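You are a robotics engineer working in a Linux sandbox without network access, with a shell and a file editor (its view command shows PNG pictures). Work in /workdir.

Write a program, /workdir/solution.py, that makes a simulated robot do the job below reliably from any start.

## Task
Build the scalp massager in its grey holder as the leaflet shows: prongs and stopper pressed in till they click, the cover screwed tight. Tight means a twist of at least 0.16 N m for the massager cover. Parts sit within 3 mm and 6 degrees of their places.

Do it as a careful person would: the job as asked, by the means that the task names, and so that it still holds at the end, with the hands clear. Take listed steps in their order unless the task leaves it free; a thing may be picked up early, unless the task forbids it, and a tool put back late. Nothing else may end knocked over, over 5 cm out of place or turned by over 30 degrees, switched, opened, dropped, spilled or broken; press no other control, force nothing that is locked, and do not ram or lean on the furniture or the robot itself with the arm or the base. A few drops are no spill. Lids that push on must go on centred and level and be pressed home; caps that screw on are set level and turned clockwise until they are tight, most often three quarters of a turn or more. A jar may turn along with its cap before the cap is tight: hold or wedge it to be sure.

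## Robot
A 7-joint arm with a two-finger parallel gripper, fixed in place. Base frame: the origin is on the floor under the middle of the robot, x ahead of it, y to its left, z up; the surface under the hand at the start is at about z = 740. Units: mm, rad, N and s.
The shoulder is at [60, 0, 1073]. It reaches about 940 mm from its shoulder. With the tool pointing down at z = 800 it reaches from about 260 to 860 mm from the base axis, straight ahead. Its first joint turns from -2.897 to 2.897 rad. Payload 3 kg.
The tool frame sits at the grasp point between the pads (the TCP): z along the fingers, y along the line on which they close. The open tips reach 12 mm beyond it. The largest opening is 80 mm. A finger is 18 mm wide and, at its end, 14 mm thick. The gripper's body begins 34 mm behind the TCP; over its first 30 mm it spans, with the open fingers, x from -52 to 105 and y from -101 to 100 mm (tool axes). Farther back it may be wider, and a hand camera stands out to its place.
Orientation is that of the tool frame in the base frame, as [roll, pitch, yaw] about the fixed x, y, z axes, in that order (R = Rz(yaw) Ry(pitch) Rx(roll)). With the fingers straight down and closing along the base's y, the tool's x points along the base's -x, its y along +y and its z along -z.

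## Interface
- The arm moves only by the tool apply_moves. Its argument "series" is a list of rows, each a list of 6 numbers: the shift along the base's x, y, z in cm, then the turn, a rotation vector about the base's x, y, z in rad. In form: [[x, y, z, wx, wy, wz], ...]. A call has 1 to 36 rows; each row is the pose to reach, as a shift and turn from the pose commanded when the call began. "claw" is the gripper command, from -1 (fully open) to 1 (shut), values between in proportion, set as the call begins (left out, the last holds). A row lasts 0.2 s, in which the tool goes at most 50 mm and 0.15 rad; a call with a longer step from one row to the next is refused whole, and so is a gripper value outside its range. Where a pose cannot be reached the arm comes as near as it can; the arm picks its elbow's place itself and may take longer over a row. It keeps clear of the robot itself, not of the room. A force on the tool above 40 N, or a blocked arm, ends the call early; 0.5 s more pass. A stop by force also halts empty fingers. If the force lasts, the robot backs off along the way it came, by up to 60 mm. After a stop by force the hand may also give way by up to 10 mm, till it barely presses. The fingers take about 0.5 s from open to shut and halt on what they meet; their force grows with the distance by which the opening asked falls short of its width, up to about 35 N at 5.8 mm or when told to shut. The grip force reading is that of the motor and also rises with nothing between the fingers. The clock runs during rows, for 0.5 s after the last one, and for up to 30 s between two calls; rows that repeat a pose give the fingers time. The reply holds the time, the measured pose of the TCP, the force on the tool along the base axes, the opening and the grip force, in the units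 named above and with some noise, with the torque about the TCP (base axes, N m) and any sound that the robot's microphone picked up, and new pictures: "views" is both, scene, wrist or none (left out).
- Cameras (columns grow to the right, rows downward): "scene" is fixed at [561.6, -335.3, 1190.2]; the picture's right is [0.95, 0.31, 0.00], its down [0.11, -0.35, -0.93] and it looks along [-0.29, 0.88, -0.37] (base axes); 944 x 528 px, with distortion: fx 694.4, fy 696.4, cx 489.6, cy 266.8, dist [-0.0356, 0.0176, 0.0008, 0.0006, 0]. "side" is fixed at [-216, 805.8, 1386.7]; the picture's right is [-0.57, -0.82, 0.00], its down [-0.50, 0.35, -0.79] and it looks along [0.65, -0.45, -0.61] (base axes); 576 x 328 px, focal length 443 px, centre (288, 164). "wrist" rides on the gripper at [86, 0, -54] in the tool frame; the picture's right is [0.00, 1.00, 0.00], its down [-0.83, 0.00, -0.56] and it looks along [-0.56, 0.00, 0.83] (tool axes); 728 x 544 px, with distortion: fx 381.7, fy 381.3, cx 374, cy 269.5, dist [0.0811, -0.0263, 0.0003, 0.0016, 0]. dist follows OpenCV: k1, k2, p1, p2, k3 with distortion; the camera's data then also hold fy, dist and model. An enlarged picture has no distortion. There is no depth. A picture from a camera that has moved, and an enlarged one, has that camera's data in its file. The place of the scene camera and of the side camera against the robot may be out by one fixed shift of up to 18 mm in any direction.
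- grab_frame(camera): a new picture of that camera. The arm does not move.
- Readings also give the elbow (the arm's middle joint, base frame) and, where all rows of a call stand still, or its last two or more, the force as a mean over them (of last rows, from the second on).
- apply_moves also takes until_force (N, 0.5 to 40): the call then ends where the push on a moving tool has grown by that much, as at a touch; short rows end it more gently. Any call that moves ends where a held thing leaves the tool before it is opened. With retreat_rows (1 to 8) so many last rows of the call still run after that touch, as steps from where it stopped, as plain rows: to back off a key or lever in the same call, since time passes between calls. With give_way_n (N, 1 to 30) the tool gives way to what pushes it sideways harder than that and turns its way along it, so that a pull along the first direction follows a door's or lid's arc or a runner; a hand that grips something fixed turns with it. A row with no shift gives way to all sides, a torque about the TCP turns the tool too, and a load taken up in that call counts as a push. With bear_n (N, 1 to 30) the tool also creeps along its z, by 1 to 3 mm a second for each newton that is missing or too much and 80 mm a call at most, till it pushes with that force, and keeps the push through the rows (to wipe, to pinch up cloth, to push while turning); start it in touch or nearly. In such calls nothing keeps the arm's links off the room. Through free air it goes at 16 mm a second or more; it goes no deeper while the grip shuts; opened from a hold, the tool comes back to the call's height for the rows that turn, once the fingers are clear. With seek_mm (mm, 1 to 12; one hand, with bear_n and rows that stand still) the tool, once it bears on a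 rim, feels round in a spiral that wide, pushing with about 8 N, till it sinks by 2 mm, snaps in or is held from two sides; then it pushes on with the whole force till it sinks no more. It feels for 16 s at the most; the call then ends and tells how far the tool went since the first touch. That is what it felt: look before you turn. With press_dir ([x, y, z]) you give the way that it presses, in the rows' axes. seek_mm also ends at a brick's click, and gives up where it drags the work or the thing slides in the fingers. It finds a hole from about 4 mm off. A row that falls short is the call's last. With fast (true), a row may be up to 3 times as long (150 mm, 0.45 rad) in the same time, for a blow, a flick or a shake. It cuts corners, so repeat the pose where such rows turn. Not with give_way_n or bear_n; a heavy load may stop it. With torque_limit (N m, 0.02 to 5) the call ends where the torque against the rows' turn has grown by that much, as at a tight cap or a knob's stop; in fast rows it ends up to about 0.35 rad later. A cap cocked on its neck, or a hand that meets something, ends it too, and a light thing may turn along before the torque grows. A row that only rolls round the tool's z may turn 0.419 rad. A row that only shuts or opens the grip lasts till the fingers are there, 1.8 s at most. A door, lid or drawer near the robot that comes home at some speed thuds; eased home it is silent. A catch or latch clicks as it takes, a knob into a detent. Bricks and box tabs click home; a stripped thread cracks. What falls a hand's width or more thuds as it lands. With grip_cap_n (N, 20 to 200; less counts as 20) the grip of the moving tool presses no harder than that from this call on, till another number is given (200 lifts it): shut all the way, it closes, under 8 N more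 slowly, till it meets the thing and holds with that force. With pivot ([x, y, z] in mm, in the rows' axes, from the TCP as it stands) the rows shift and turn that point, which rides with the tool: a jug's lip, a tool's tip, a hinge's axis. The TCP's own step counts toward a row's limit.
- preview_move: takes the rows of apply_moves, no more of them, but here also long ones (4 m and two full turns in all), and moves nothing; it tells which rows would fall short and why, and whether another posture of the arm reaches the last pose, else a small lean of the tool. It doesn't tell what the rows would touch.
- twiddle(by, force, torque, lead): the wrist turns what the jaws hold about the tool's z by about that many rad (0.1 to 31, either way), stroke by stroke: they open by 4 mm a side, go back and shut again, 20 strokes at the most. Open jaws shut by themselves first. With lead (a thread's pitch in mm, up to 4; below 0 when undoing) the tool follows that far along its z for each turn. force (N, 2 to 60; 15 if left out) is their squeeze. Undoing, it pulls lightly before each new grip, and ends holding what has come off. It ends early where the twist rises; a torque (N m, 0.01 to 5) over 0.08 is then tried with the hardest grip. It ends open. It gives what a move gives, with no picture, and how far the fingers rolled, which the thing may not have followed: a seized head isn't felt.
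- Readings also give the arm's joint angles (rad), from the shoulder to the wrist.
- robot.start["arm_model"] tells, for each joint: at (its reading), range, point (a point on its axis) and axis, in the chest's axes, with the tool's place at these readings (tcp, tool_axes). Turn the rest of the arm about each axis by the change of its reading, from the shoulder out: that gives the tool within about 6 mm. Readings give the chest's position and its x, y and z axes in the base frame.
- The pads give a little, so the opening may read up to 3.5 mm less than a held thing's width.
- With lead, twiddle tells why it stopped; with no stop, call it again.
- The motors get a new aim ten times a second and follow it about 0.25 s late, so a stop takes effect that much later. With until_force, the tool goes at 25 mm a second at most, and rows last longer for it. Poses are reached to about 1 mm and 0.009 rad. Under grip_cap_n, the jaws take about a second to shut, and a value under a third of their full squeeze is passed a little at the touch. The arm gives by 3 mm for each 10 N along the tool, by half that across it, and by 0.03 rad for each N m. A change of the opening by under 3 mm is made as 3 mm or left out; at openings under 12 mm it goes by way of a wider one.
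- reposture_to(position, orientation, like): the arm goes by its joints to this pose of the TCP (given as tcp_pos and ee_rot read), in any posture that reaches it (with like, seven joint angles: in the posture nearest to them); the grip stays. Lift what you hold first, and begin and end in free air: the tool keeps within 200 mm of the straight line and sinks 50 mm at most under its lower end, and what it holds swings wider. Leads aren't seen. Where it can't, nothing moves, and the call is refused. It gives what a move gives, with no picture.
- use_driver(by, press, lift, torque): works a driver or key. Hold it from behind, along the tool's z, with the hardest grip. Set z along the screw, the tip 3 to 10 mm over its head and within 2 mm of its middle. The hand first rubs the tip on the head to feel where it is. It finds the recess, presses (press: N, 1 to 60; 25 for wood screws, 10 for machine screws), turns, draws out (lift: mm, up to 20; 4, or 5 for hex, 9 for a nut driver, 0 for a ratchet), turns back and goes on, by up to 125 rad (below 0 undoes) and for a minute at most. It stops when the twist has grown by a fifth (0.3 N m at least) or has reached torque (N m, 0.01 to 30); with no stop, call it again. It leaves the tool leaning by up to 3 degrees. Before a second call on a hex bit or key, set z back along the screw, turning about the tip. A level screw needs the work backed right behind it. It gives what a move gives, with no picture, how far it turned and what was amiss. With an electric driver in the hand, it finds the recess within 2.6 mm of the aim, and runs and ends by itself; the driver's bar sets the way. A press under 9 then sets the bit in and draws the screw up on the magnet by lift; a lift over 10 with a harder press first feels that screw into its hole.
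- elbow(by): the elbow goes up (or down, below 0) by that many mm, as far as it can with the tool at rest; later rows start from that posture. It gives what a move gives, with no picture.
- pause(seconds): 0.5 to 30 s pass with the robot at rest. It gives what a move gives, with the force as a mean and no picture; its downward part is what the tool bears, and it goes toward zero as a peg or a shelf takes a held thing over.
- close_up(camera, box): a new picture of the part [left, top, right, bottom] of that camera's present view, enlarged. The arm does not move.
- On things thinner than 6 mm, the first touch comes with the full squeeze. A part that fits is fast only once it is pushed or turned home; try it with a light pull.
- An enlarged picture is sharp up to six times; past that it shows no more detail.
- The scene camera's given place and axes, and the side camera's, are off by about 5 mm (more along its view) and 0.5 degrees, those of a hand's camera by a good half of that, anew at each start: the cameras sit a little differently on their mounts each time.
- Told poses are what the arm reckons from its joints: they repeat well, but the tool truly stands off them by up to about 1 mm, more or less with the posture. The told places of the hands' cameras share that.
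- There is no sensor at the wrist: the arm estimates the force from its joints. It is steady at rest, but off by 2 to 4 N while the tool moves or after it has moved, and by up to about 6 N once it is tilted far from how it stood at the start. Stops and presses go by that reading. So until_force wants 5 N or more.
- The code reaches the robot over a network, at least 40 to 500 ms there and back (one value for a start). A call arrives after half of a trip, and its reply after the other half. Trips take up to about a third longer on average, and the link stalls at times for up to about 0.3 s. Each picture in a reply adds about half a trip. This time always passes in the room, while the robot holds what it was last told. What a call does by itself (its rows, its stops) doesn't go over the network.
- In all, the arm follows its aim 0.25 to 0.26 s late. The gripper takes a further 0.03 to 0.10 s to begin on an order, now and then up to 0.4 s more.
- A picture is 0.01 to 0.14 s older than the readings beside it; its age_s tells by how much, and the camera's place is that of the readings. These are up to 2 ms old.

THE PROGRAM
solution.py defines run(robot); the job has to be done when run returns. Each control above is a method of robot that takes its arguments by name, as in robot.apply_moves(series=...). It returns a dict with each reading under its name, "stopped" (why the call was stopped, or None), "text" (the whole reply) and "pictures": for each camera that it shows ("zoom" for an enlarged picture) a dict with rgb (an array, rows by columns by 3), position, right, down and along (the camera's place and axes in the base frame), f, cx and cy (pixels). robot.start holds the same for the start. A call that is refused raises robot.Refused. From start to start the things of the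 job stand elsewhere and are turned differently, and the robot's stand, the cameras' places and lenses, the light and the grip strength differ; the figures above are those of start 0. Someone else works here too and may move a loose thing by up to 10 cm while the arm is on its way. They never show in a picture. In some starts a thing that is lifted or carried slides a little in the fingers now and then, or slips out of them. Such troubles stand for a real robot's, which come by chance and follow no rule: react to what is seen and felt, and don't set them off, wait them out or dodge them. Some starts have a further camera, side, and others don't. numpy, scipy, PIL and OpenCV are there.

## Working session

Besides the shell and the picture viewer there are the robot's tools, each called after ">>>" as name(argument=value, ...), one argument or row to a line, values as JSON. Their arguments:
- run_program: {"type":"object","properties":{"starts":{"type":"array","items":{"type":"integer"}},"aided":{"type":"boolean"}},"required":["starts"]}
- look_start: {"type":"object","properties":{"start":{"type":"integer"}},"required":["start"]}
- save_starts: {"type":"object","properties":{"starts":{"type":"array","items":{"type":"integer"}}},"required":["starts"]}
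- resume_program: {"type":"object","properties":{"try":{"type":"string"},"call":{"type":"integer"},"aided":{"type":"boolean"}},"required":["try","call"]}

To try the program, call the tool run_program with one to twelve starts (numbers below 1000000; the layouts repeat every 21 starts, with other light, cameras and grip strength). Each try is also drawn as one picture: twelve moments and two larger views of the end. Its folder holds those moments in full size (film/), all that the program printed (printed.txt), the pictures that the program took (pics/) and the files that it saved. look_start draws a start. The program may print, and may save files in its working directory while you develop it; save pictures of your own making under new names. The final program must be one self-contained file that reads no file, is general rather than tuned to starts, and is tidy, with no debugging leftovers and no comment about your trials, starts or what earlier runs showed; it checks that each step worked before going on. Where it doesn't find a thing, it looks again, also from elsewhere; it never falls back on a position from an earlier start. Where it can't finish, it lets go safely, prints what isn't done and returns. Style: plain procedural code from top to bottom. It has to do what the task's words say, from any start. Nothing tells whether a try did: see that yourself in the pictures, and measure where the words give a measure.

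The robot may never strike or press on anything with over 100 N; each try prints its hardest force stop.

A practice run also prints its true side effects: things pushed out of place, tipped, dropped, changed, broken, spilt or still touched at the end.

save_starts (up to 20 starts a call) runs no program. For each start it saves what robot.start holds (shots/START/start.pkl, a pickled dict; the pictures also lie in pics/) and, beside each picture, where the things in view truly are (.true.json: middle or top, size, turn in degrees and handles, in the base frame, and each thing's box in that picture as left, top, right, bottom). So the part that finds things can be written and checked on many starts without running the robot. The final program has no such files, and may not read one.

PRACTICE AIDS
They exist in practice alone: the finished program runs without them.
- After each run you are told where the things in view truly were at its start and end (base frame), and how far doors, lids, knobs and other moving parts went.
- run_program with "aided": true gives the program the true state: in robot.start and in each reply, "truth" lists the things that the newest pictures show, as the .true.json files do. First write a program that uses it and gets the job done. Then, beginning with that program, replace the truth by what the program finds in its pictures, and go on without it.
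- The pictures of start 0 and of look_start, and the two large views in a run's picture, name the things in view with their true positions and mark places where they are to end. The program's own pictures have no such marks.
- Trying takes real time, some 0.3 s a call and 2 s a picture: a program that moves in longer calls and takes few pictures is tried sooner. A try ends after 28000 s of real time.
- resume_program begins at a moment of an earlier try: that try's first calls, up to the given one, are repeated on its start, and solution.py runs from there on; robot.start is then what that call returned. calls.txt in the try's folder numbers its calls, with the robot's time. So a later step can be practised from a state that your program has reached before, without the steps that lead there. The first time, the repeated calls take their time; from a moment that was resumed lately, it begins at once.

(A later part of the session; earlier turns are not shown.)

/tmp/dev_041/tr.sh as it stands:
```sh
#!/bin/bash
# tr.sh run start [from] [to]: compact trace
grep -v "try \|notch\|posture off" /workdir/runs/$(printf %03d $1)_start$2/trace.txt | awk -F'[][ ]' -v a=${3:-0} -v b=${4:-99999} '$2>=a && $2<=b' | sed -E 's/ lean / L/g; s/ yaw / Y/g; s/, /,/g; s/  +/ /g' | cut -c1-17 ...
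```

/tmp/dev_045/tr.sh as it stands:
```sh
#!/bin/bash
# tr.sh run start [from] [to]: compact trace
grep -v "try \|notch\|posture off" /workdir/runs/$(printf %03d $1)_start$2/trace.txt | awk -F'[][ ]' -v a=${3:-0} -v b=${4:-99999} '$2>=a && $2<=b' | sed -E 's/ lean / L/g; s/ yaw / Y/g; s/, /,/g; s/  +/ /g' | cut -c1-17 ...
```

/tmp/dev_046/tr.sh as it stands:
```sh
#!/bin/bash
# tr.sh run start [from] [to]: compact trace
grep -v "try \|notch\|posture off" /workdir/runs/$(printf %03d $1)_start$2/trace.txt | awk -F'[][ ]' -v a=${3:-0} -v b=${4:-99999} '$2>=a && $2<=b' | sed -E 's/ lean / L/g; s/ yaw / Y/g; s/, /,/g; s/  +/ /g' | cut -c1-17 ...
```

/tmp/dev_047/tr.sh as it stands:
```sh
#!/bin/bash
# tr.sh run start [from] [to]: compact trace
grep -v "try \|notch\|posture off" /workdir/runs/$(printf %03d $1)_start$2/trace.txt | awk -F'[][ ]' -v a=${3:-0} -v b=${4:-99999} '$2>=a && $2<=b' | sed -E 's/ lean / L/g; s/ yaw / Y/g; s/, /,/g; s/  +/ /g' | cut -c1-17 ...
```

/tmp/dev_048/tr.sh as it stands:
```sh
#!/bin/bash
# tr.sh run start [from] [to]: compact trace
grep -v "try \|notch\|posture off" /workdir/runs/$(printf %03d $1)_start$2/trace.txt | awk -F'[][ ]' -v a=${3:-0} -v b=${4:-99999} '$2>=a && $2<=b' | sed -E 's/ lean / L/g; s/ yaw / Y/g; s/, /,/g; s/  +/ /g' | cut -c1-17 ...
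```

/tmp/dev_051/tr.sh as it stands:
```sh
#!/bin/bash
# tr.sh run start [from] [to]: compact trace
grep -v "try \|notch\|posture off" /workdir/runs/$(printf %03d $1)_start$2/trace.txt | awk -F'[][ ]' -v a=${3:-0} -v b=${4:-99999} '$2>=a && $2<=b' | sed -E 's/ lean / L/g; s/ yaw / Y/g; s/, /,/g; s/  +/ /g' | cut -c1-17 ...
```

```bash
cd /workdir; dev/tr.sh 51 85 | grep -v "refit head\|SOUND \['heard: snap" | head -110 | cut -c1-150
```

```text
[13 p4] mount [3.09,-1.32,9.69,-0.14,0.17,0.02] [-0.0,-0.0,0.0]
[35 p11] mount [3.21,-2.56,9.27,-0.34,0.15,0.03] [0.0,-0.2,-0.0,-0.0,0.2,0.1]
[37 p12] move aside prong [851.6,40.5,747.9] L80.8 Y-78.3 (1,-14) 4 22 5.1
[41 p13] hover prong [851.6,40.5,747.9] L80.8 Y-78.3 -> [851.4,40.6,747.9] L80.8 Y-79.0 0.93
[47 p13] reached,left 0.8 off [-0.4 0.7 -0.8]
[48 p13] grip 8.2
[49 p14] held [851.4,40.6,747.9] L80.8 Y-79.0 -> [851.6,38.7,747.9] L80.8 Y-80.9 0.37
[55 p14] parked [670.1,142.3,746.9] L83.0 Y150.0 left -0.3
[59 p15] move aside cover [757.9,-163.6,739.7] L0.0 Y0.1 0 5 65 0.9
[62 p16] hover cover [757.9,-163.6,739.7] L0.0 Y0.1 -> [757.7,-162.8,740.0] L0.0 Y-0.7 0.76
[68 p16] reached,left -0.1 off [-0.1 0.6 0.1]
[69 p16] grip 42.2
[76 p16] parked [653.1,312.3,740.0] L0.0 Y-30.0 left -0.2
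[85 p19] hover prong [798.8,-15.8,751.8] L83.1 Y124.4 -> [799.1,-15.4,752.0] L83.1 Y124.4 0.91
[85 p19] refit holder [810.5,-28.8,740.0] L0.0 Y90.2 -> [810.6,-28.5,740.0] L0.0 Y90.2 0.96
[85 p19] bore -2.1 -16.5
[89 p19] reached,left 0.1 off [ 0.8 0.4 -0.1]
[90 p19] grip 8.5
[91 p20] held [800.8,-14.2,752.0] L83.1 Y124.4 -> [800.8,-14.2,752.0] L83.1 Y124.4 0.0
[96 p20] parked [637.1,87.2,746.9] L83.0 Y120.0 left -0.9
[100 p21] fetch plate [786.0,187.3,739.5] L0.0 Y93.4 (0,0) 5 28
[104 p22] hover plate [786.0,187.3,739.5] L0.0 Y93.4 -> [785.7,188.1,739.8] L0.0 Y93.3 0.98
[109 p22] reached,left -0.2 off [0.2 0.5 0.2]
[110 p22] grip 11.6
[111 p23] held [785.7,188.1,739.8] L0.0 Y93.3 -> [785.4,188.1,740.0] L0.0 Y94.0 0.94
[115 p24] in hand [813.1,43.2,842.6] L1.2 Y90.1 -> [809.2,64.7,820.2] L31.7 Y86.5 0.93
[116 p24] STOP stopped in row 2: the force on the tool passed its limit at 54 N (the [0. 2. 0.] op 11.9 [814. 92. 864.]
[116 p24] TROUBLE place_plate the hand was stopped on its way
[121 p24] parked [715.1,212.3,740.0] L0.0 Y-60.0 left 21.2
[121 p24] TROUBLE recover the place that seemed free is not
[125 p24] parked [715.1,212.3,740.0] L0.0 Y-90.0 left 18.7
[125 p24] TROUBLE recover the place that seemed free is not
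[129 p24] parked [715.1,212.3,740.0] L0.0 Y-120.0 left 18.9
[129 p24] TROUBLE recover the place that seemed free is not
[133 p24] parked [751.1,184.3,740.0] L0.0 Y-120.0 left 17.7
[133 p24] TROUBLE recover the place that seemed free is not
[138 p24] parked [751.1,184.3,740.0] L0.0 Y-90.0 left 2.5
[143 p26] fetch plate [751.5,183.9,740.0] L0.0 Y-90.0 (0,0) 5 28
[147 p27] hover plate [751.5,183.9,740.0] L0.0 Y-90.0 -> [747.9,184.4,739.8] L0.0 Y-87.1 0.92
[153 p27] reached,left -0.3 off [ 0. -0.2 0.3]
[154 p27] grip 11.6
[155 p28] held [747.9,184.4,739.8] L0.0 Y-87.1 -> [747.4,184.2,740.0] L0.0 Y-86.9 0.87
[160 p29] in hand [810.3,-83.7,830.4] L0.2 Y-89.5 -> [810.2,-83.6,830.2] L0.1 Y-89.3 0.85
[165 p29] lowered plate [0. 0. 0.] left -0.0
[170 p30] refit plate [811.3,-28.9,783.9] L0.0 Y-89.8 -> [811.2,-29.2,784.1] L0.0 Y-90.1 0.95
[172 p31] fetch prong [637.4,87.5,746.9] L83.0 Y120.0 (1,38) 5 25
[176 p32] hover prong [637.4,87.5,746.9] L83.0 Y120.0 -> [635.4,84.8,747.0] L83.1 Y122.1 0.93
[180 p32] reached,left 0.5 off [ 0.4 -0.1 -0.4]
[181 p32] grip 12.9
[182 p33] held [635.4,84.8,747.0] L83.1 Y122.1 -> [635.2,85.2,747.0] L83.1 Y122.1 0.89
[188 p34] in hand [790.3,-49.6,870.1] L0.3 Y44.8 -> [790.0,-49.3,870.1] L0.2 Y44.8 0.88
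[188 p34] refit plate [811.2,-29.2,784.0] L0.0 Y-90.1 -> [811.5,-28.3,784.3] L0.0 Y-89.8 0.77
[194 p34] lowered prong [0. 0. 0.] left -0.0
[200 p35] refit plate [811.5,-28.3,784.3] L0.0 Y-89.8 -> [811.1,-29.2,783.9] L0.0 Y-89.9 0.91
[204 p35] pressed 22 left 0.6
[207 p36] fetch prong [669.9,142.5,746.9] L83.0 Y150.0 (1,38) 4 25
[210 p37] hover prong [669.9,142.5,746.9] L83.0 Y150.0 -> [670.4,141.5,747.0] L83.1 Y152.1 0.94
[216 p37] reached,left 0.1 off [ 0.1 0.3 -0. ]
[217 p37] grip 13.3
[218 p38] held [670.4,141.5,747.0] L83.1 Y152.1 -> [670.1,141.7,747.0] L83.1 Y152.0 0.92
[224 p39] in hand [806.4,-23.5,870.3] L0.3 Y-45.0 -> [806.7,-23.2,870.3] L0.2 Y-45.0 0.91
[224 p39] refit plate [811.1,-29.2,784.0] L0.0 Y-89.9 -> [811.8,-28.6,784.3] L0.0 Y-90.4 0.77
[230 p39] lowered prong [0. 0. 0.] left -0.3
[235 p40] refit plate [811.8,-28.6,784.3] L0.0 Y-90.4 -> [810.9,-28.9,783.9] L0.0 Y-90.1 0.88
[238 p40] pressed 22 left 0.0
[241 p41] move aside prong [724.0,-0.2,747.0] L83.1 Y-89.8 lengthwise 3 62 8.3
[245 p42] hover prong [724.0,-0.2,747.0] L83.1 Y-89.8 -> [724.0,0.9,747.0] L83.1 Y-91.4 0.99
[249 p42] reached,left -1.0 off [ 0.1 -0.3 1. ]
[251 p42] grip 47.9
[252 p43] held [724.0,0.9,747.0] L83.1 Y-91.4 -> [723.0,-0.1,747.0] L83.1 Y-90.5 0.31
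[257 p43] parked [670.0,96.3,746.9] L83.0 Y30.0 left 0.1
[261 p44] fetch prong [669.9,96.4,746.9] L83.0 Y30.0 (1,38) 5 25
[265 p45] hover prong [669.9,96.4,746.9] L83.0 Y30.0 -> [667.0,96.7,747.0] L83.1 Y30.9 0.96
[271 p45] reached,left 0.0 off [0.2 0.8 0.2]
[272 p45] grip 12.9
[273 p46] held [667.0,96.7,747.0] L83.1 Y30.9 -> [666.3,98.0,747.0] L83.1 Y31.7 0.86
[279 p47] in hand [805.3,-33.3,870.2] L0.2 Y45.1 -> [805.4,-33.5,868.3] L0.2 Y45.1 0.86
[279 p47] refit plate [810.9,-28.9,784.0] L0.0 Y-90.1 -> [811.6,-28.5,784.3] L0.0 Y-89.4 0.73
[285 p47] lowered prong [0. 0. 0.] left -0.1
[291 p48] refit plate [811.6,-28.5,784.3] L0.0 Y-89.4 -> [811.1,-28.9,784.0] L0.0 Y-90.1 0.88
[293 p48] pressed 22 left 0.0
[296 p49] shove [888.6,-119.0,747.0] L83.1 Y52.0 False 3 8.7 [-75. -63. 0.] => [817.8,-175.1,747.0] L83.1 Y40.0
[299 p50] hover prong [888.6,-119.0,747.0] L83.1 Y52.0 -> [888.4,-118.0,747.0] L83.1 Y51.8 0.96
[306 p50] reached,left -0.6 off [0. 0.6 0.4]
[312 p51] move aside prong [819.2,-181.1,747.0] L83.1 Y39.6 (1,0) 5 25 1.0
[316 p52] hover prong [819.2,-181.1,747.0] L83.1 Y39.6 -> [818.0,-180.5,747.0] L83.1 Y39.6 0.92
[322 p52] reached,left 0.3 off [-0.1 -0.5 -0.3]
[323 p52] grip 13.3
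[324 p53] held [818.0,-180.5,747.0] L83.1 Y39.6 -> [817.3,-180.9,746.9] L83.1 Y39.8 0.89
[331 p53] parked [709.1,96.3,746.9] L83.0 Y90.0 left -0.1
[335 p54] fetch prong [709.6,95.9,746.9] L83.0 Y90.0 (1,38) 5 25
[338 p55] hover prong [709.6,95.9,746.9] L83.0 Y90.0 -> [710.0,96.3,747.0] L83.1 Y89.6 0.96
[344 p55] reached,left -0.1 off [0.1 0.3 0.2]
[345 p55] grip 12.9
[346 p56] held [710.0,96.3,747.0] L83.1 Y89.6 -> [709.5,96.2,747.0] L83.1 Y90.0 0.9
[352 p57] in hand [787.4,16.5,870.5] L0.3 Y-74.9 -> [787.1,16.4,870.5] L0.2 Y-74.9 0.9
[352 p57] refit plate [811.1,-28.9,784.0] L0.0 Y-90.1 -> [811.8,-29.3,784.5] L0.0 Y-90.4 0.6
[358 p57] lowered prong [0. 0. 0.] left 0.7
[366 p58] refit plate [811.8,-29.3,784.5] L0.0 Y-90.4 -> [812.5,-30.4,782.7] L0.0 Y-90.6 0.76
[370 p58] pressed 22 left 1.1
[373 p59] move aside prong [621.6,-90.8,747.0] L83.1 Y80.7 lengthwise 2 62 9.8
[377 p60] hover prong [621.6,-90.8,747.0] L83.1 Y80.7 -> [621.8,-89.4,747.0] L83.1 Y82.1 1.0
[383 p60] reached,left -1.0 off [-0.4 -0.3 1. ]
[385 p60] grip 47.9
[386 p61] held [621.8,-89.4,747.0] L83.1 Y82.1 -> [620.0,-88.7,746.9] L83.1 Y81.0 0.93
[388 p61] SOUND ['heard: thud']
[388 p61] STOP the held thing left the tool; the commanded pose is now the measured o [-1. 5. -1.] op 0.0 [643. 6. 798.]
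[388 p61] TROUBLE place_prong the arm was stopped on its way: the held thing left the tool
[394 p62] refit plate [812.5,-30.4,784.0] L0.0 Y-90.6 -> [811.5,-29.0,783.9] L0.0 Y-90.3 0.86
[445 p83] TROUBLE place_prong not to be seen: prong
```

```bash
cd /workdir && dev/tr.sh 51 69 | grep -B3 -A3 "STOP" | head -30; grep -h "pressed" runs/051*/trace.txt | awk '{print $4}' | sort | uniq -c
```

```text
[99 p24] refit head [438.1,588.0,788.6] L0.0 Y136.7 -> [438.1,588.0,788.6] L0.0 Y136.7 0.0
[99 p24] refit head [414.3,610.4,788.6] L0.0 Y136.7 -> [414.3,610.4,788.6] L0.0 Y136.7 0.0
[101 p24] SOUND ['heard: snap']
[101 p24] STOP stopped in row 20: the force on the tool passed its limit at 40 N (the [1. 1. 2.] op 0.0 [416. 588. 817.]
[101 p24] pressed 22 left -0.4
[104 p25] move aside prong [364.9,752.4,747.0] L83.1 Y65.4 (1,-14) 3 27 5.5
[108 p26] hover prong [364.9,752.4,747.0] L83.1 Y65.4 -> [365.2,753.4,747.0] L83.1 Y65.4 0.93
      7 10
     46 22
      1 28
```

```bash
cd /workdir/dev; ls; wc -l *.py; cat mk.sh; cat j_handling.py
```

```text
a_head.py
b_kin.py
c_shapes.py
ch.py
collect.py
d_vision.py
e_search.py
ed.py
f_room.py
g_motion.py
h_survey.py
i_grasps.py
j_handling.py
k_job.py
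lib.py
lint.py
lm.py
meas.py
meas2.py
meas3.py
meas4.py
mk.sh
mont.py
sol_025.txt
sv.py
t1.py
t10.py
t11.py
t2.py
t3.py
t4.py
t5.py
t6.py
t7.py
t8.py
t9.py
tr.sh
u9.py
x0.py
z_cal.py
z_log.py
z_res.py
z_survey.py
z_x1.py
    93 a_head.py
    64 b_kin.py
   120 c_shapes.py
    20 ch.py
    28 collect.py
   180 d_vision.py
   214 e_search.py
     6 ed.py
   159 f_room.py
   105 g_motion.py
   170 h_survey.py
   302 i_grasps.py
   340 j_handling.py
   377 k_job.py
    36 lib.py
    22 lint.py
     7 lm.py
    25 meas.py
    19 meas2.py
    54 meas3.py
    24 meas4.py
    10 mont.py
     9 sv.py
    20 t1.py
    35 t10.py
    34 t11.py
    31 t2.py
    32 t3.py
    48 t4.py
    29 t5.py
    15 t6.py
    22 t7.py
    10 t8.py
    10 t9.py
    11 u9.py
    59 x0.py
    29 z_cal.py
    33 z_log.py
     5 z_res.py
     8 z_survey.py
    16 z_x1.py
  2831 total
#!/bin/bash
cd /workdir; cat dev/[a-w]_*.py dev/z_log.py "$@" > solution.py; python3 -m py_compile solution.py
python3 dev/lint.py


# ---------------------------------------------------------------- taking and putting down

# A part that stops higher than this above its seat has caught on something.
CAUGHT = {'plate': 2.5, 'prong': 3.0, 'tank': 4.0, 'cover': 3.0, 'stopper': 4.5}


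def grip_is(width):
    return -3.5 < arm['opening'] - width < 3.0


def distrust(part):
    """Have a part searched for anew, and be slower to believe in it at this place."""
    forget(part)
    arm['mistaken'].append(part)


def look_closely(part, plan):
    """Bring the hand to where a plan begins, and correct the place of the part by a picture from there."""
    kind = part['kind']
    set_opening(plan['opening'])
    build_roofs()
    travel(plan['joints'])
    picture = look()
    place, quality = fit_variants(kind, part['place'], [picture], known(but=part), 6)
    dbg('  hover', kind, show(part['place']), '->', show(place), round(quality, 2))  # DEV
    if quality < CONVINCING[kind]:
        distrust(part)
        arm['failed'].append(plan['route'][-1])
        raise Trouble(f'the {kind} is no longer where it was')
    part['place'] = place
    neighbours = [thing for thing in loose() if np.linalg.norm(middle_of(thing) - middle_of(part)) < 200]
    if drop_vanished(picture, [thing for thing in neighbours if not near(arm['missed'], thing['kind'], thing['place'])]):
        raise Trouble(f'something near the {kind} has moved')
    return picture


def line_up(part, plan):
    """The planned route to a part, corrected by a close look."""
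    before = part['place']
    look_closely(part, plan)
    distance, angle = apart(part['place'], before)
    route = [part['place'] @ inv(before) @ tool for tool in plan['route']]
    build_roofs(but=with_contents(part))
    if distance > 10 or angle > 0.3 or hand_room(waypoints(route, 6), plan['opening']).min() == 0:
        raise Trouble(f"the way to the {part['kind']} is not as planned")
    return route


def reach_down(over, tool, to_ground=False):
    """Go down to a pose beside or round a part, or else till the fingers just clear the ground."""
    settle(over, within=2)
    settle(raised(tool, 26), 8)
    left = feel_down(tool, 7, 2.5 * to_ground)
    dbg('  reached, left', round(left, 1), 'off', np.round(apply(inv(tool), arm['tool'][:3, 3]), 1))  # DEV
    if left > 2.5:
        arm['failed'].append(tool)
        raise Trouble('the fingers met something on their way down')
    if to_ground:
        glide(raised(arm['tool'], 0.8))


def take(part, plan, route=None, lift=HOVER):
    """Grasp a part, see how it sits in the hand, and lift it."""
    kind = part['kind']
    *_, over, tool = route or line_up(part, plan)
    reach_down(over, tool, plan['family'] == 'lengthwise')
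    set_opening(0)
    dbg('  grip', arm['opening'])  # DEV
    forget(part)
    arm['handled'].add(kind)
    if not grip_is(plan['width']):
        arm['failed'].append(tool)
        set_opening(plan['opening'])
        glide(over, 8)
        raise Trouble(f'the {kind} is not between the fingers')
    place = tool @ plan['hold']
    if kind in KNOBS:
        place = arm['tool'] @ pose((0, -apply(inv(arm['tool']), place[:3, 3])[1], 0)) @ inv(arm['tool']) @ place
    else:
        place, quality = fit(kind, place, [look()], (1.5, 1.5, 0.1, 0, 0, 3), known(), 3)
        dbg('  held', show(tool @ plan['hold']), '->', show(place), round(quality, 2))  # DEV
    arm['load'] = {'kind': kind, 'hold': inv(arm['tool']) @ place, 'width': arm['opening']}
    glide(raised(tool, lift + 32 * (len(with_contents(part)) > 1)), 8)
    check_grip()


def holding():
    return arm['load'] is not None and arm['opening'] > arm['load']['width'] - 6


def check_grip():
    if not holding():
        raise Trouble(f"the {arm['load']['kind']} has slipped out of the fingers")


def seen_in_hand(picture):
    """Where the picture shows the part in the hand."""
    kind, place = carried()['kind'], carried()['place']
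    if kind == 'prong':   # its distance from the camera hardly shows
        end_on = round(abs(unit(camera(picture)[:3, 3] - place[:3, 3]) @ place[:3, 2]))
        frame, spread = place, (1.5 * end_on, 1, 1.5 * (1 - end_on), 1.5, 3 * end_on, 0)
    elif kind == 'plate':
        frame, spread = arm['tool'] @ pose((0, 0, 6)), (1.5, 0.3, 1.5, 0.5, 4, 0.5)
    else:
        frame, spread = place @ pose((0, 0, KNOBS[kind][0] + 8)), (0.4, 0.5, 2, 0, 1.2, 0)
    return fit(kind, place, [picture], spread, (), 5, frame)[0]


def check_hold(picture):
    """Allow for a small slide of the part in the hand; one that has slid far has to be taken anew."""
    check_grip()
    load = arm['load']
    if load['kind'] == 'stopper':   # in the hand's shadow it can't be told from its background
        return
    place = seen_in_hand(picture)
    quality = agreement(load['kind'], place, [picture], least=0.2)
    dbg('  in hand', show(arm['tool'] @ load['hold']), '->', show(place), round(quality, 2))  # DEV
    if quality > 0.45:
        load['hold'] = inv(arm['tool']) @ place
    elif load['kind'] not in KNOBS:
        raise Trouble(f"the {load['kind']} has slid in the fingers")


def carried():
    return {'kind': arm['load']['kind'], 'place': arm['tool'] @ arm['load']['hold'], 'set': False}


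def let_go(opening):
    """Open the hand and lift it off. Gives the part that it held."""
    part = carried()
    set_opening(opening)
    arm['load'] = None
    world['things'].append(part)
    glide(raised(arm['tool'], HOVER), 10)
    return part


def park():
    """Put the part in the hand down on a free place."""
    load = arm['load']
    build_roofs()
    plan = plan_parking(load['kind'], load['hold'], load['width'], arm['tool'][:3, 3])
    if plan is None:
        raise Trouble(f"there is no free place for the {load['kind']}")
    travel(plan['joints'], load)
    check_grip()
    tool = plan['route'][-1]
    left = feel_down(tool, 6, 2)
    dbg('  parked', show(plan['place']), 'left', round(left, 1))  # DEV
    check_grip()
    if left > 15:
        arm['failed'].append(tool)
        raise Trouble('the place that seemed free is not')
    part = let_go(plan['opening'])
    part['place'] = flat(*(part['place'] - plan['place'])[:2, 3], 0) @ plan['place']


def bring_nearer(part, plan, way):
    take(part, plan, lift=SKIM)
    glide(pose(way) @ arm['tool'], 5, until_force=8)
    check_grip()
    feel_down(raised(arm['tool'], -SKIM), 6, 1)
    let_go(plan['opening'])


def shove(prong, plan):
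    _, over, start, end = line_up(prong, plan)
    reach_down(over, start, plan['by tip'])
    way = (end - start)[:3, 3]
    forget(prong)
    arm['failed'].append(end)
    glide(pose(way) @ arm['tool'], 3, until_force=8)
    glide(pose(2 * UP - 3 * unit(way)) @ arm['tool'])
    glide(raised(arm['tool'], HOVER), 10)


def cheapest(parts, planner):
    """The best plan that a planner has for any of these parts: price, part and plan."""
    plans = [(price(plan), part, plan) for part, plan in zip(parts, map(planner, parts)) if plan]
    return min(plans, key=lambda found: found[0], default=(np.inf, None, None))


def plan_loosening(parts):
    """The easiest way to get one of these parts into the open, by lifting or pushing it: price, part and plan."""
    lift = cheapest(parts, plan_grasp)
    if lift[0] <= 9:
        return lift
    push = cheapest([part for part in parts if part['kind'] == 'prong'], plan_shove)
    return push if push[0] < lift[0] + 2 else lift


def hinders(thing, parts, cost):
    """Whether one of the parts would be clearly easier to get at than for this cost if the thing were gone."""
    if not any(0 < np.linalg.norm(middle_of(thing) - middle_of(part)) < 160 for part in parts):
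        return False
    things = known()
    forget(thing)
    eased = plan_loosening(parts)[0] < cost - 4
    world['things'] = things
    return eased


def loosen(parts):
    """Get one of these parts into the open, or else make room round them. Tells whether anything could be done."""
    cost, part, plan = plan_loosening(parts)
    if cost > 16:
        aside = cheapest([thing for thing in loose('tank', 'cover', 'plate') if hinders(thing, parts, cost)], plan_grasp)
        cost, part, plan = aside if aside[1] else (cost, part, plan)
    if plan is None:
        return False
    if 'by tip' in plan:
        dbg('shove', show(part['place']), plan['by tip'], plan['grade'], round(cost, 1), (plan['route'][-1] - plan['route'][-2])[:3, 3].round(), '=>', show(plan['outcome']))  # DEV
        shove(part, plan)
    else:
        dbg('move aside', part['kind'], show(part['place']), plan['family'], plan['grade'], plan['opening'], round(cost, 1))  # DEV
        take(part, plan)
        park()
    return True


def fetch(kind, seat):
    """Take a loose part of this kind in such a way that it can go to its seat."""
    for _ in range(8):
        review()
        _, part, plan = cheapest(loose(kind), lambda each: plan_grasp(each, seat))
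        if plan is None:
            if not loosen(loose(kind)):
                break
        elif (way := plan_nearing(part, plan)) is not None:
            dbg('nearer', kind, show(part['place']), plan['family'], way.round())  # DEV
            bring_nearer(part, plan, way)
        else:
            dbg('fetch', kind, show(part['place']), plan['family'], plan['grade'], plan['opening'])  # DEV
            return take(part, plan)
    for part in loose(kind):   # it may have been seen wrongly
        distrust(part)
    raise Trouble(f'the {kind} cannot be taken where it lies')


def plan_into_bore(prong):
    """The fingers fit into the holder's bore only in its very middle, and barely open."""
    middle = apply(known('holder')[0]['place'], (0, 0, 6.5))
    tools = [reaching(middle, bearing(prong['place'][:3, 2]) + yaw) for yaw in (0, 180)]
    build_roofs(but=[prong, known('holder')[0]])
    plan = choose([{'route': [viewpoint(tool, 75), raised(tool, 75), tool], 'opening': 16, 'cost': 0} for tool in tools])
    if plan is None:
        raise Trouble('the hand cannot get into the holder')
    return plan


def roll_to_middle(prong, tool):
    """Roll a prong in the bore toward its middle under the shut fingertips; it goes half as far as they do."""
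    along, aside, _ = apply(inv(tool), prong['place'][:3, 3])
    x = along - np.clip(along, -6, 6)
    limit = np.sqrt(34.5 ** 2 - (abs(x) + 9.5) ** 2) - 22
    start = np.clip(1.6 * aside, -limit, limit)
    stroke = min(2.4 * abs(aside), limit + abs(start), 2 * (13 + abs(start) - abs(aside)))
    top = raised(tool @ pose((x, start, 0)), 12.6)
    set_opening(0)
    reach_down(raised(top, 55), top, True)
    glide(raised(arm['tool'] @ pose((0, -np.sign(aside) * stroke, 0)), -2), 2, until_force=12)
    glide(raised(arm['tool'], 55), 8)
    prong['place'] = pose(-np.sign(aside) * stroke / 2 * tool[:3, 1]) @ prong['place']


def fish_out(prong):
    """Take a prong out of the holder's bore."""
    holder = known('holder')[0]
    for _ in range(10):
        plan = plan_into_bore(prong)
        picture = look_closely(prong, plan)
        refit(holder, picture, spread=(1, 1, 0, 0, 0, 0))
        plan = plan_into_bore(prong)
        tool = plan['route'][-1]
        _, aside, along = apply(inv(prong['place']), tool[:3, 3])
        width = 14.2 if along > -9.5 else 9.6
        dbg('  bore', round(aside, 1), round(along, 1))  # DEV
        if abs(aside) + width / 2 < 8.5:
            hold = inv(tool) @ pose(aside * prong['place'][:3, 1]) @ prong['place']
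            take(prong, {**plan, 'hold': hold, 'width': 11.2, 'family': 'bore'}, plan['route'], 75)
            return park()
        roll_to_middle(prong, tool)
    raise Trouble('the prong in the holder cannot be got to its middle')


def draw_near(point, distance):
    """Carry the load low over the table toward a point, as far as the way is free, so that a fall does little harm."""
    way = (point - middle_of(carried())) * (1, 1, 0)
    way *= max(0, 1 - distance / np.linalg.norm(way))
    steps = waypoints([arm['tool'], pose(way) @ arm['tool']], 10)
    joints, good = solve(steps, np.tile(arm['joints'], (len(steps), 1)), 20)
    good &= (hand_room(steps, arm['opening'], arm['load']) >= 3) & arm_clear(joints) & (joint_room(joints) > 0.1)
    count = np.cumprod(good).sum()
    if count > 2:
        glide(steps[count - 1])
        check_grip()


def carry_to(seat):
    """Carry the load to where the camera sees its seat. Gives the picture and the load's turn on the seat."""
    load = arm['load']
    build_roofs()
    draw_near(seat[:3, 3], 120)
    build_roofs(but=known('tank') * (load['kind'] == 'cover'))
    plan = plan_delivery(load['kind'], load['hold'], seat)
    if plan is None:
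        raise Trouble(f"the {load['kind']} cannot be brought to its place as it is held")
    build_roofs()
    travel(plan['joints'], load)
    picture = look()
    check_hold(picture)
    return picture, turn('z', plan['yaw'])


def ring_of(radius, count=6):
    return [radius * heading(360 * k / count) for k in range(count)]


def lower_into(seat, asides, beyond=4.0):
    """Lower the load into its seat; where it catches, try again a little to the side."""
    kind = arm['load']['kind']
    above, peek = LEAD_IN[kind]
    tool = seat @ inv(arm['load']['hold'])
    settle(raised(tool, peek), within=2)
    for aside in [np.zeros(3)] + asides:
        aim = pose(aside) @ tool
        settle(raised(aim, above), 10)
        left = feel_down(aim, 6, beyond, 1)
        dbg('  lowered', kind, np.round(aside, 1), 'left', round(left, 1))  # DEV
        check_grip()
        if left < CAUGHT[kind]:
            return
        if left > above - 3:
            break
        glide(raised(arm['tool'], above - left), 8)
    raise Trouble(f'the {kind} does not go into its place')
```

```bash
cd /workdir/dev; cat k_job.py
```

```text
# ---------------------------------------------------------------- the steps of the leaflet

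TANK_SEAT = 5.0       # heights above the plate's underside: the tank's foot,
COVER_START = 11.5    # the cover's rim where the thread begins,
COVER_SEAT = 5.0      # and where it is tight
KNOB_GRIP = 65.5      # the hand's height above the cover's rim as it turns it
PITCH = 3.0
GIVE = 0.6            # mm by which the arm may give for each newton that it presses with
BEARING = 12          # N on the cover while it is turned
TWIST = 0.45          # N m; tight is 0.16 or more


def built(*kinds):
    return [thing for thing in known(*kinds) if thing['set']]


def atop(kind, height):
    """The pose so far above a part that is built in."""
    return raised(built(kind)[0]['place'], height)


def refit(thing, picture, look_for=None, spread=(1.5, 1.5, 0.3, 0, 0, 1)):
    """Correct the place of a thing by a close picture. Gives how well the picture shows it."""
    others = known(but=thing) + ([carried()] if holding() else [])
    if look_for == 'heads':
        others = [other for other in others if other['kind'] != 'prong']
    place, quality = fit(look_for or thing['kind'], thing['place'], [picture], spread, others, 4)
    dbg('  refit', look_for or thing['kind'], show(thing['place']), '->', show(place), round(quality, 2))  # DEV
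    if quality > 0.45:
        thing['place'] = place
    return quality


def locate(kind, picture, look_for=None):
    """Correct the place of the built-in part that the next one goes into."""
    if refit(built(kind)[0], picture, look_for) < 0.25:
        raise Trouble(f'the {kind} is not in its place any more')


def confirm(part, seat, picture, tolerance):
    """Count a part as built in if a picture shows it level in its seat, at most tolerance too high."""
    kind = part['kind']
    part['place'] = flat(*part['place'][:3, 3], bearing(part['place'][:3, 0]))
    quality = refit(part, picture, spread=(2, 2, 3, 0, 0, 2))
    offset = (part['place'] - seat)[:3, 3]
    part['set'] = quality > 0.55 and np.linalg.norm(offset) < 4 and offset[2] < tolerance
    if not part['set']:
        part['place'], quality = fit(kind, part['place'], [picture], (5, 5, 5, 6, 6, 6), known(but=part), 8)
        dbg('  askew', show(part['place']), round(quality, 2))  # DEV
        if quality < CONVINCING[kind]:
            forget(part)
        raise Trouble(f'the {kind} does not sit in its place')


def hover_over(point, opening):
    """Bring the upright hand to where it can go straight down to a point, and take a picture."""
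    options = [{'route': [raised(tool, HOVER), tool], 'opening': opening, 'cost': 0}
               for tool in (hand_down(point, yaw) for yaw in range(0, 360, 15))]
    build_roofs(but=[part for part in loose() if np.linalg.norm((middle_of(part) - point)[:2]) < 40])
    plan = choose(options)
    if plan is None:
        raise Trouble('the hand cannot get over the holder')
    set_opening(opening)
    build_roofs()
    travel(plan['joints'])
    return look()


def hovering(point, opening):
    return np.linalg.norm(arm['tool'][:3, 3] - point - HOVER * UP) < 12 and abs(arm['opening'] - opening) < 5


def prongs_by_holder(least, most):
    return [prong for prong in loose('prong') if prong['place'][2, 3] < TABLE + 25
            and least <= np.linalg.norm((middle_of(prong) - world['middle'])[:2]) < most]


def hemmed_in():
    """The prongs by the holder that would be harder to get at once the plate is in."""
    plate = {'kind': 'plate', 'place': atop('holder', SEAT), 'set': True}
    world['things'].append(plate)
    further = [prong for prong in prongs_by_holder(85, 130) if hinders(plate, [prong], plan_loosening([prong])[0])]
    forget(plate)
    return prongs_by_holder(30, 85) + further


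def clear_holder():
    world['clearings'] -= 1
    review()
    if not loosen(hemmed_in()):
        world['clearings'] = 0


def in_hole(hole):
    """The pose of a prong that is in this hole of the plate."""
    return built('plate')[0]['place'] @ pose((*hole, FLOOR))


def empty_holes():
    return [hole for hole in HOLES if not near(built('prong'), 'prong', in_hole(hole))]


def inspect_plate(plate, hole=(0, 0)):
    """From over a hole, check that the plate sits in the holder, and note the prongs that stand in it."""
    seat = atop('holder', SEAT)
    picture = hover_over(apply(pose(seat[:3, 3], plate['place'][:3, :3]), (*hole, 38)), 0)
    confirm(plate, seat, picture, 1.3)
    plate['place'][2, 3] = seat[2, 3]
    for hole in empty_holes():
        prong = {'kind': 'prong', 'place': in_hole(hole), 'set': True}
        if refit(prong, picture, 'head', (0.7, 0.7, 3, 0, 0, 0)) > 0.6:
            world['things'].append(prong)


def place_plate():
    review()
    for prong in prongs_by_holder(0, 30):
        fish_out(prong)
    seat = atop('holder', SEAT)
    fetch('plate', seat)
    _, spin = carry_to(seat)
    lower_into(seat @ spin, ring_of(1.8))
    plate = let_go(RELEASE['plate'])
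    for prong in built('prong'):   # they have ridden along
        forget(prong)
    inspect_plate(plate)


def place_prong():
    hole = empty_holes()[0]
    depth = pose((0, 0, PRONG_LENGTH - 9))
    fetch('prong', in_hole(hole) @ depth)
    picture, spin = carry_to(in_hole(hole) @ depth)
    locate('plate', picture)
    ahead, aside = (heading(bearing(arm['tool'][:3, 0]) + angle) for angle in (0, 90))
    lower_into(in_hole(hole) @ depth @ spin, [3 * ahead, -3 * ahead, 3 * aside, -3 * aside, 6 * ahead, -6 * ahead], 0)
    forget(let_go(RELEASE['prong']))
    inspect_plate(built('plate')[0], hole)
    if hole in empty_holes():
        raise Trouble('the prong does not stand in its hole')


def press(part, forces):
    """Press on a part with the shut fingers, harder each time till it clicks. Gives how much too high it then felt."""
    top = apply(part['place'], (0, 0, SHAPES[part['kind']][0]['profile'][-1, 0] + 12.3))
    if not hovering(top, 0):
        hover_over(top + 4 * UP, 0)
    tool, clicks = pose(top, arm['tool'][:3, :3]), arm['clicks']
    for force in forces:
        settle(raised(tool, 7), 12)
        glide(raised(tool, -4 - GIVE * force), 1, until_force=force)
        height = arm['tool'][2, 3] - top[2]
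        dbg('  pressed', force, 'left', round(height, 1))  # DEV
        glide(raised(arm['tool'], HOVER), 12)
        if arm['clicks'] > clicks:
            break
    return height


def press_home():
    """Press in the stopper, or else the prongs from the last one back, till there is a click."""
    parts, clicks = built('stopper') or built('prong')[::-1], arm['clicks']
    for part in parts:
        press(part, (22, 28, 34, 34))
        if arm['clicks'] > clicks:
            return
    for part in parts:
        part['set'] = False
        if part['kind'] == 'prong':   # the next look at the plate tells which holes are filled
            forget(part)
    raise Trouble(f"the {parts[0]['kind']} does not click in")


def place_tank():
    fetch('tank', atop('plate', TANK_SEAT))
    picture, spin = carry_to(atop('plate', TANK_SEAT))
    locate('plate', picture, 'heads')
    seat = atop('plate', TANK_SEAT)
    lower_into(seat @ spin, ring_of(0.8) + ring_of(1.6))
    tank = let_go(RELEASE['tank'])
    tank['place'][2, 3] = seat[2, 3]
    felt = press(tank, [10])
    confirm(tank, seat, look(), 2)
    if (felt + (tank['place'] - seat)[2, 3]) / 2 > 1.4:
        tank['set'] = False
        raise Trouble('the tank stands too high')


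def over_knob():
    return atop('tank', 90)[:3, 3]


def place_cover():
    fetch('cover', atop('plate', COVER_START))
    picture, spin = carry_to(atop('plate', COVER_START))
    locate('tank', picture)
    seat = atop('plate', COVER_START)
    seat[:2, 3] = (seat + atop('tank', 0))[:2, 3] / 2
    lower_into(seat @ spin, ring_of(1.5))
    cover = let_go(RELEASE['cover'])
    confirm(cover, seat, hover_over(over_knob(), RELEASE['cover']), 3)


def turn_knob(angle, torque):
    """Turn the cover clockwise, bearing down so that the ears stay in their notches. Tells whether the twist rose."""
    if not arm['low'][6] + 0.3 < arm['joints'][6] + angle < arm['high'][6] - 0.3:
        start = arm['low'][6] + 0.7 if angle > 0 else arm['high'][6] - 0.7
        sunk = max(0, (atop('plate', COVER_SEAT + KNOB_GRIP) - arm['tool'])[2, 3])
        wound_back = [raised(arm['tool'], sunk) @ turn('z', share * np.degrees(start - arm['joints'][6]))
                      for share in (0.5, 1)]
        set_opening(RELEASE['cover'])
        glide(raised(arm['tool'], GIVE * BEARING))
        for tool in wound_back:
            settle(tool, within=1)
    if not grip_is(KNOBS['cover'][1]):
        set_opening(0)
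        if not grip_is(KNOBS['cover'][1]):
            raise Trouble('the knob of the cover is not between the fingers')
        stay(4, bear_n=BEARING)
    rows = [[0, 0, 0, 0, 0, -angle * k / 36] for k in range(1, 37)]
    reply = note(arm['robot'].apply_moves(series=rows, bear_n=BEARING, torque_limit=torque))
    dbg('  turned', angle, (reply['stopped'] or '')[:30], arm['tool'][:3, 3], arm['joints'][6], reply['ft_torque'], reply['ft_force'], reply['gripper_force'])  # DEV
    return 'torque' in (reply['stopped'] or '')


def tighten(height):
    """Run the cover down from this height, then slowly till it stops twice at one place; one stop may be noise."""
    for _ in range(int((height - 1) * np.pi / PITCH)):
        turn_knob(2, TWIST)
    stopped = False
    for _ in range(45):
        before, stopped_before = arm['joints'][6], stopped
        stopped = turn_knob(0.55, TWIST)
        if stopped and stopped_before and abs(arm['joints'][6] - before) < 0.12:
            return True
    return False


def cover_height(cover):
    return (cover['place'] - atop('plate', COVER_SEAT))[2, 3]


def reach_knob(cover):
    """Put the open fingers round the knob of the cover."""
    if not hovering(over_knob(), RELEASE['cover']):
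        refit(cover, hover_over(over_knob(), RELEASE['cover']))
    tool = pose(apply(cover['place'], (0, 0, KNOB_GRIP)), arm['tool'][:3, :3])
    settle(raised(tool, 25))
    if feel_down(tool, 8) > 2.5:
        raise Trouble('the fingers do not get round the knob of the cover')


def leave_knob(cover):
    """Let go of the knob, and see how high the cover now stands."""
    set_opening(RELEASE['cover'])
    glide(raised(arm['tool'], over_knob()[2] + HOVER - arm['tool'][2, 3]), 12)
    picture = look()
    guesses = [atop('plate', height) for height in (COVER_SEAT, COVER_START)]
    fits = [fit('cover', guess, [picture], (1.5, 1.5, 3, 0, 0, 0), known(but=cover), 4) for guess in guesses]
    dbg('  cover', [(show(place), round(quality, 2)) for place, quality in fits])  # DEV
    refit(built('holder')[0], picture, spread=(1.5, 1.5, 0, 0, 0, 0))
    cover['place'] = atop('holder', max(fits, key=second)[0][2, 3] - TABLE)   # a new grip centres it if it stands askew


def screw_cover():
    """Screw the cover tight; if it binds while still high, turn it back so that it starts anew."""
    cover = built('cover')[0]
    reach_knob(cover)
    try:
        bound = tighten(cover_height(cover))
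    finally:
        leave_knob(cover)
    cover['tight'] = bound and cover_height(cover) < 2
    if bound and not cover['tight']:
        reach_knob(cover)
        try:
            for _ in range(4):
                turn_knob(-2, 2)
        finally:
            leave_knob(cover)
    if not cover['tight']:
        raise Trouble('the cover is not screwed home')


def place_stopper():
    fetch('stopper', atop('tank', 73))
    picture, spin = carry_to(atop('tank', 73))
    refit(built('tank')[0], picture, 'tank mouth')
    seat, clicks = atop('tank', 73), arm['clicks']
    lower_into(seat @ spin, ring_of(1.2) + ring_of(2.4))
    stopper = let_go(RELEASE['stopper'])
    stopper['set'] = arm['clicks'] > clicks
    if not stopper['set']:
        confirm(stopper, seat, hover_over(apply(seat, (0, 0, 30)), 0), 3)


def recover():
    """After a step that went wrong, empty the hand and see how the plate stands, if it is in plain view."""
    stay(2)
    rise(min(arm['tool'][2, 3] + HOVER, 930))
    if holding():
        park()
    arm.update(load=None, troubled=False)
    tank_away = any(np.linalg.norm((middle_of(tank) - world['middle'])[:2]) > 70 for tank in known('tank'))
    if built('plate') and tank_away:
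        inspect_plate(built('plate')[0])


def next_step():
    """What is to be done next, going by what is built so far; None at the end."""
    needs = [(arm['troubled'], recover),
             (not world.get('surveyed'), survey),
             (world.get('clearings'), clear_holder),
             (not built('plate'), place_plate),
             (arm['clicks'] < len(built('prong', 'stopper')), press_home),
             (len(built('prong')) < len(HOLES), place_prong),
             (not built('tank'), place_tank),
             (not built('cover'), place_cover),
             (not all(cover.get('tight') for cover in built('cover')), screw_cover),
             (not built('stopper'), place_stopper)]
    return next((step for needed, step in needs if needed), None)


def hopeless(setbacks):
    """Too many setbacks in all, or the same one again and again with no headway."""
    return len(setbacks) >= 30 or (len(setbacks) >= 6 and len(set(setbacks[-6:])) == 1)


def withdraw():
    """Leave the hand empty and clear of everything."""
    if holding():
        with suppress(Trouble, arm['robot'].Refused):
            rise(930)
            park()
    if holding():
        glide(raised(arm['tool'], TABLE - arm['tool'][2, 3]), 4, until_force=6)
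        let_go(arm['opening'] + 12)
    rise(1000)


def report():
    covers = built('cover')
    done = {'the plate is not in the holder': built('plate'),
            'not all prongs are in': len(built('prong')) == len(HOLES),
            'the tank is not on': built('tank'),
            'the cover is not screwed tight': covers and covers[0].get('tight'),
            'the stopper is not in': built('stopper'),
            f"{arm['clicks']} of the 6 clicks were heard": arm['clicks'] >= 6}
    missing = [text for text, fact in done.items() if not fact]
    print(f"Not done: {'; '.join(missing)}." if missing else 'The massager is built.')


def work():
    """Take the steps in their order; after a setback, look again and go on from how things stand."""
    setbacks = []
    while (step := next_step()) and not hopeless(setbacks):
        try:
            step()
        except (Trouble, arm['robot'].Refused) as trouble:
            dbg('TROUBLE', step.__name__, trouble)  # DEV
            print(f"{step.__name__.replace('_', ' ')}: {trouble}")
            setbacks.append((str(trouble), len(built()), arm['clicks']))
            arm['troubled'] = True


def run(robot):
    arm.update(robot=robot, mount=np.eye(4), gain=1.0, load=None, clicks=0, troubled=False,
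               refused=[], failed=[], mistaken=[], missed=[], handled=set())
    world['things'] = []
    learn_arm(robot.start)
    note(robot.start)
    work()
    with suppress(robot.Refused):
        withdraw()
    report()
```

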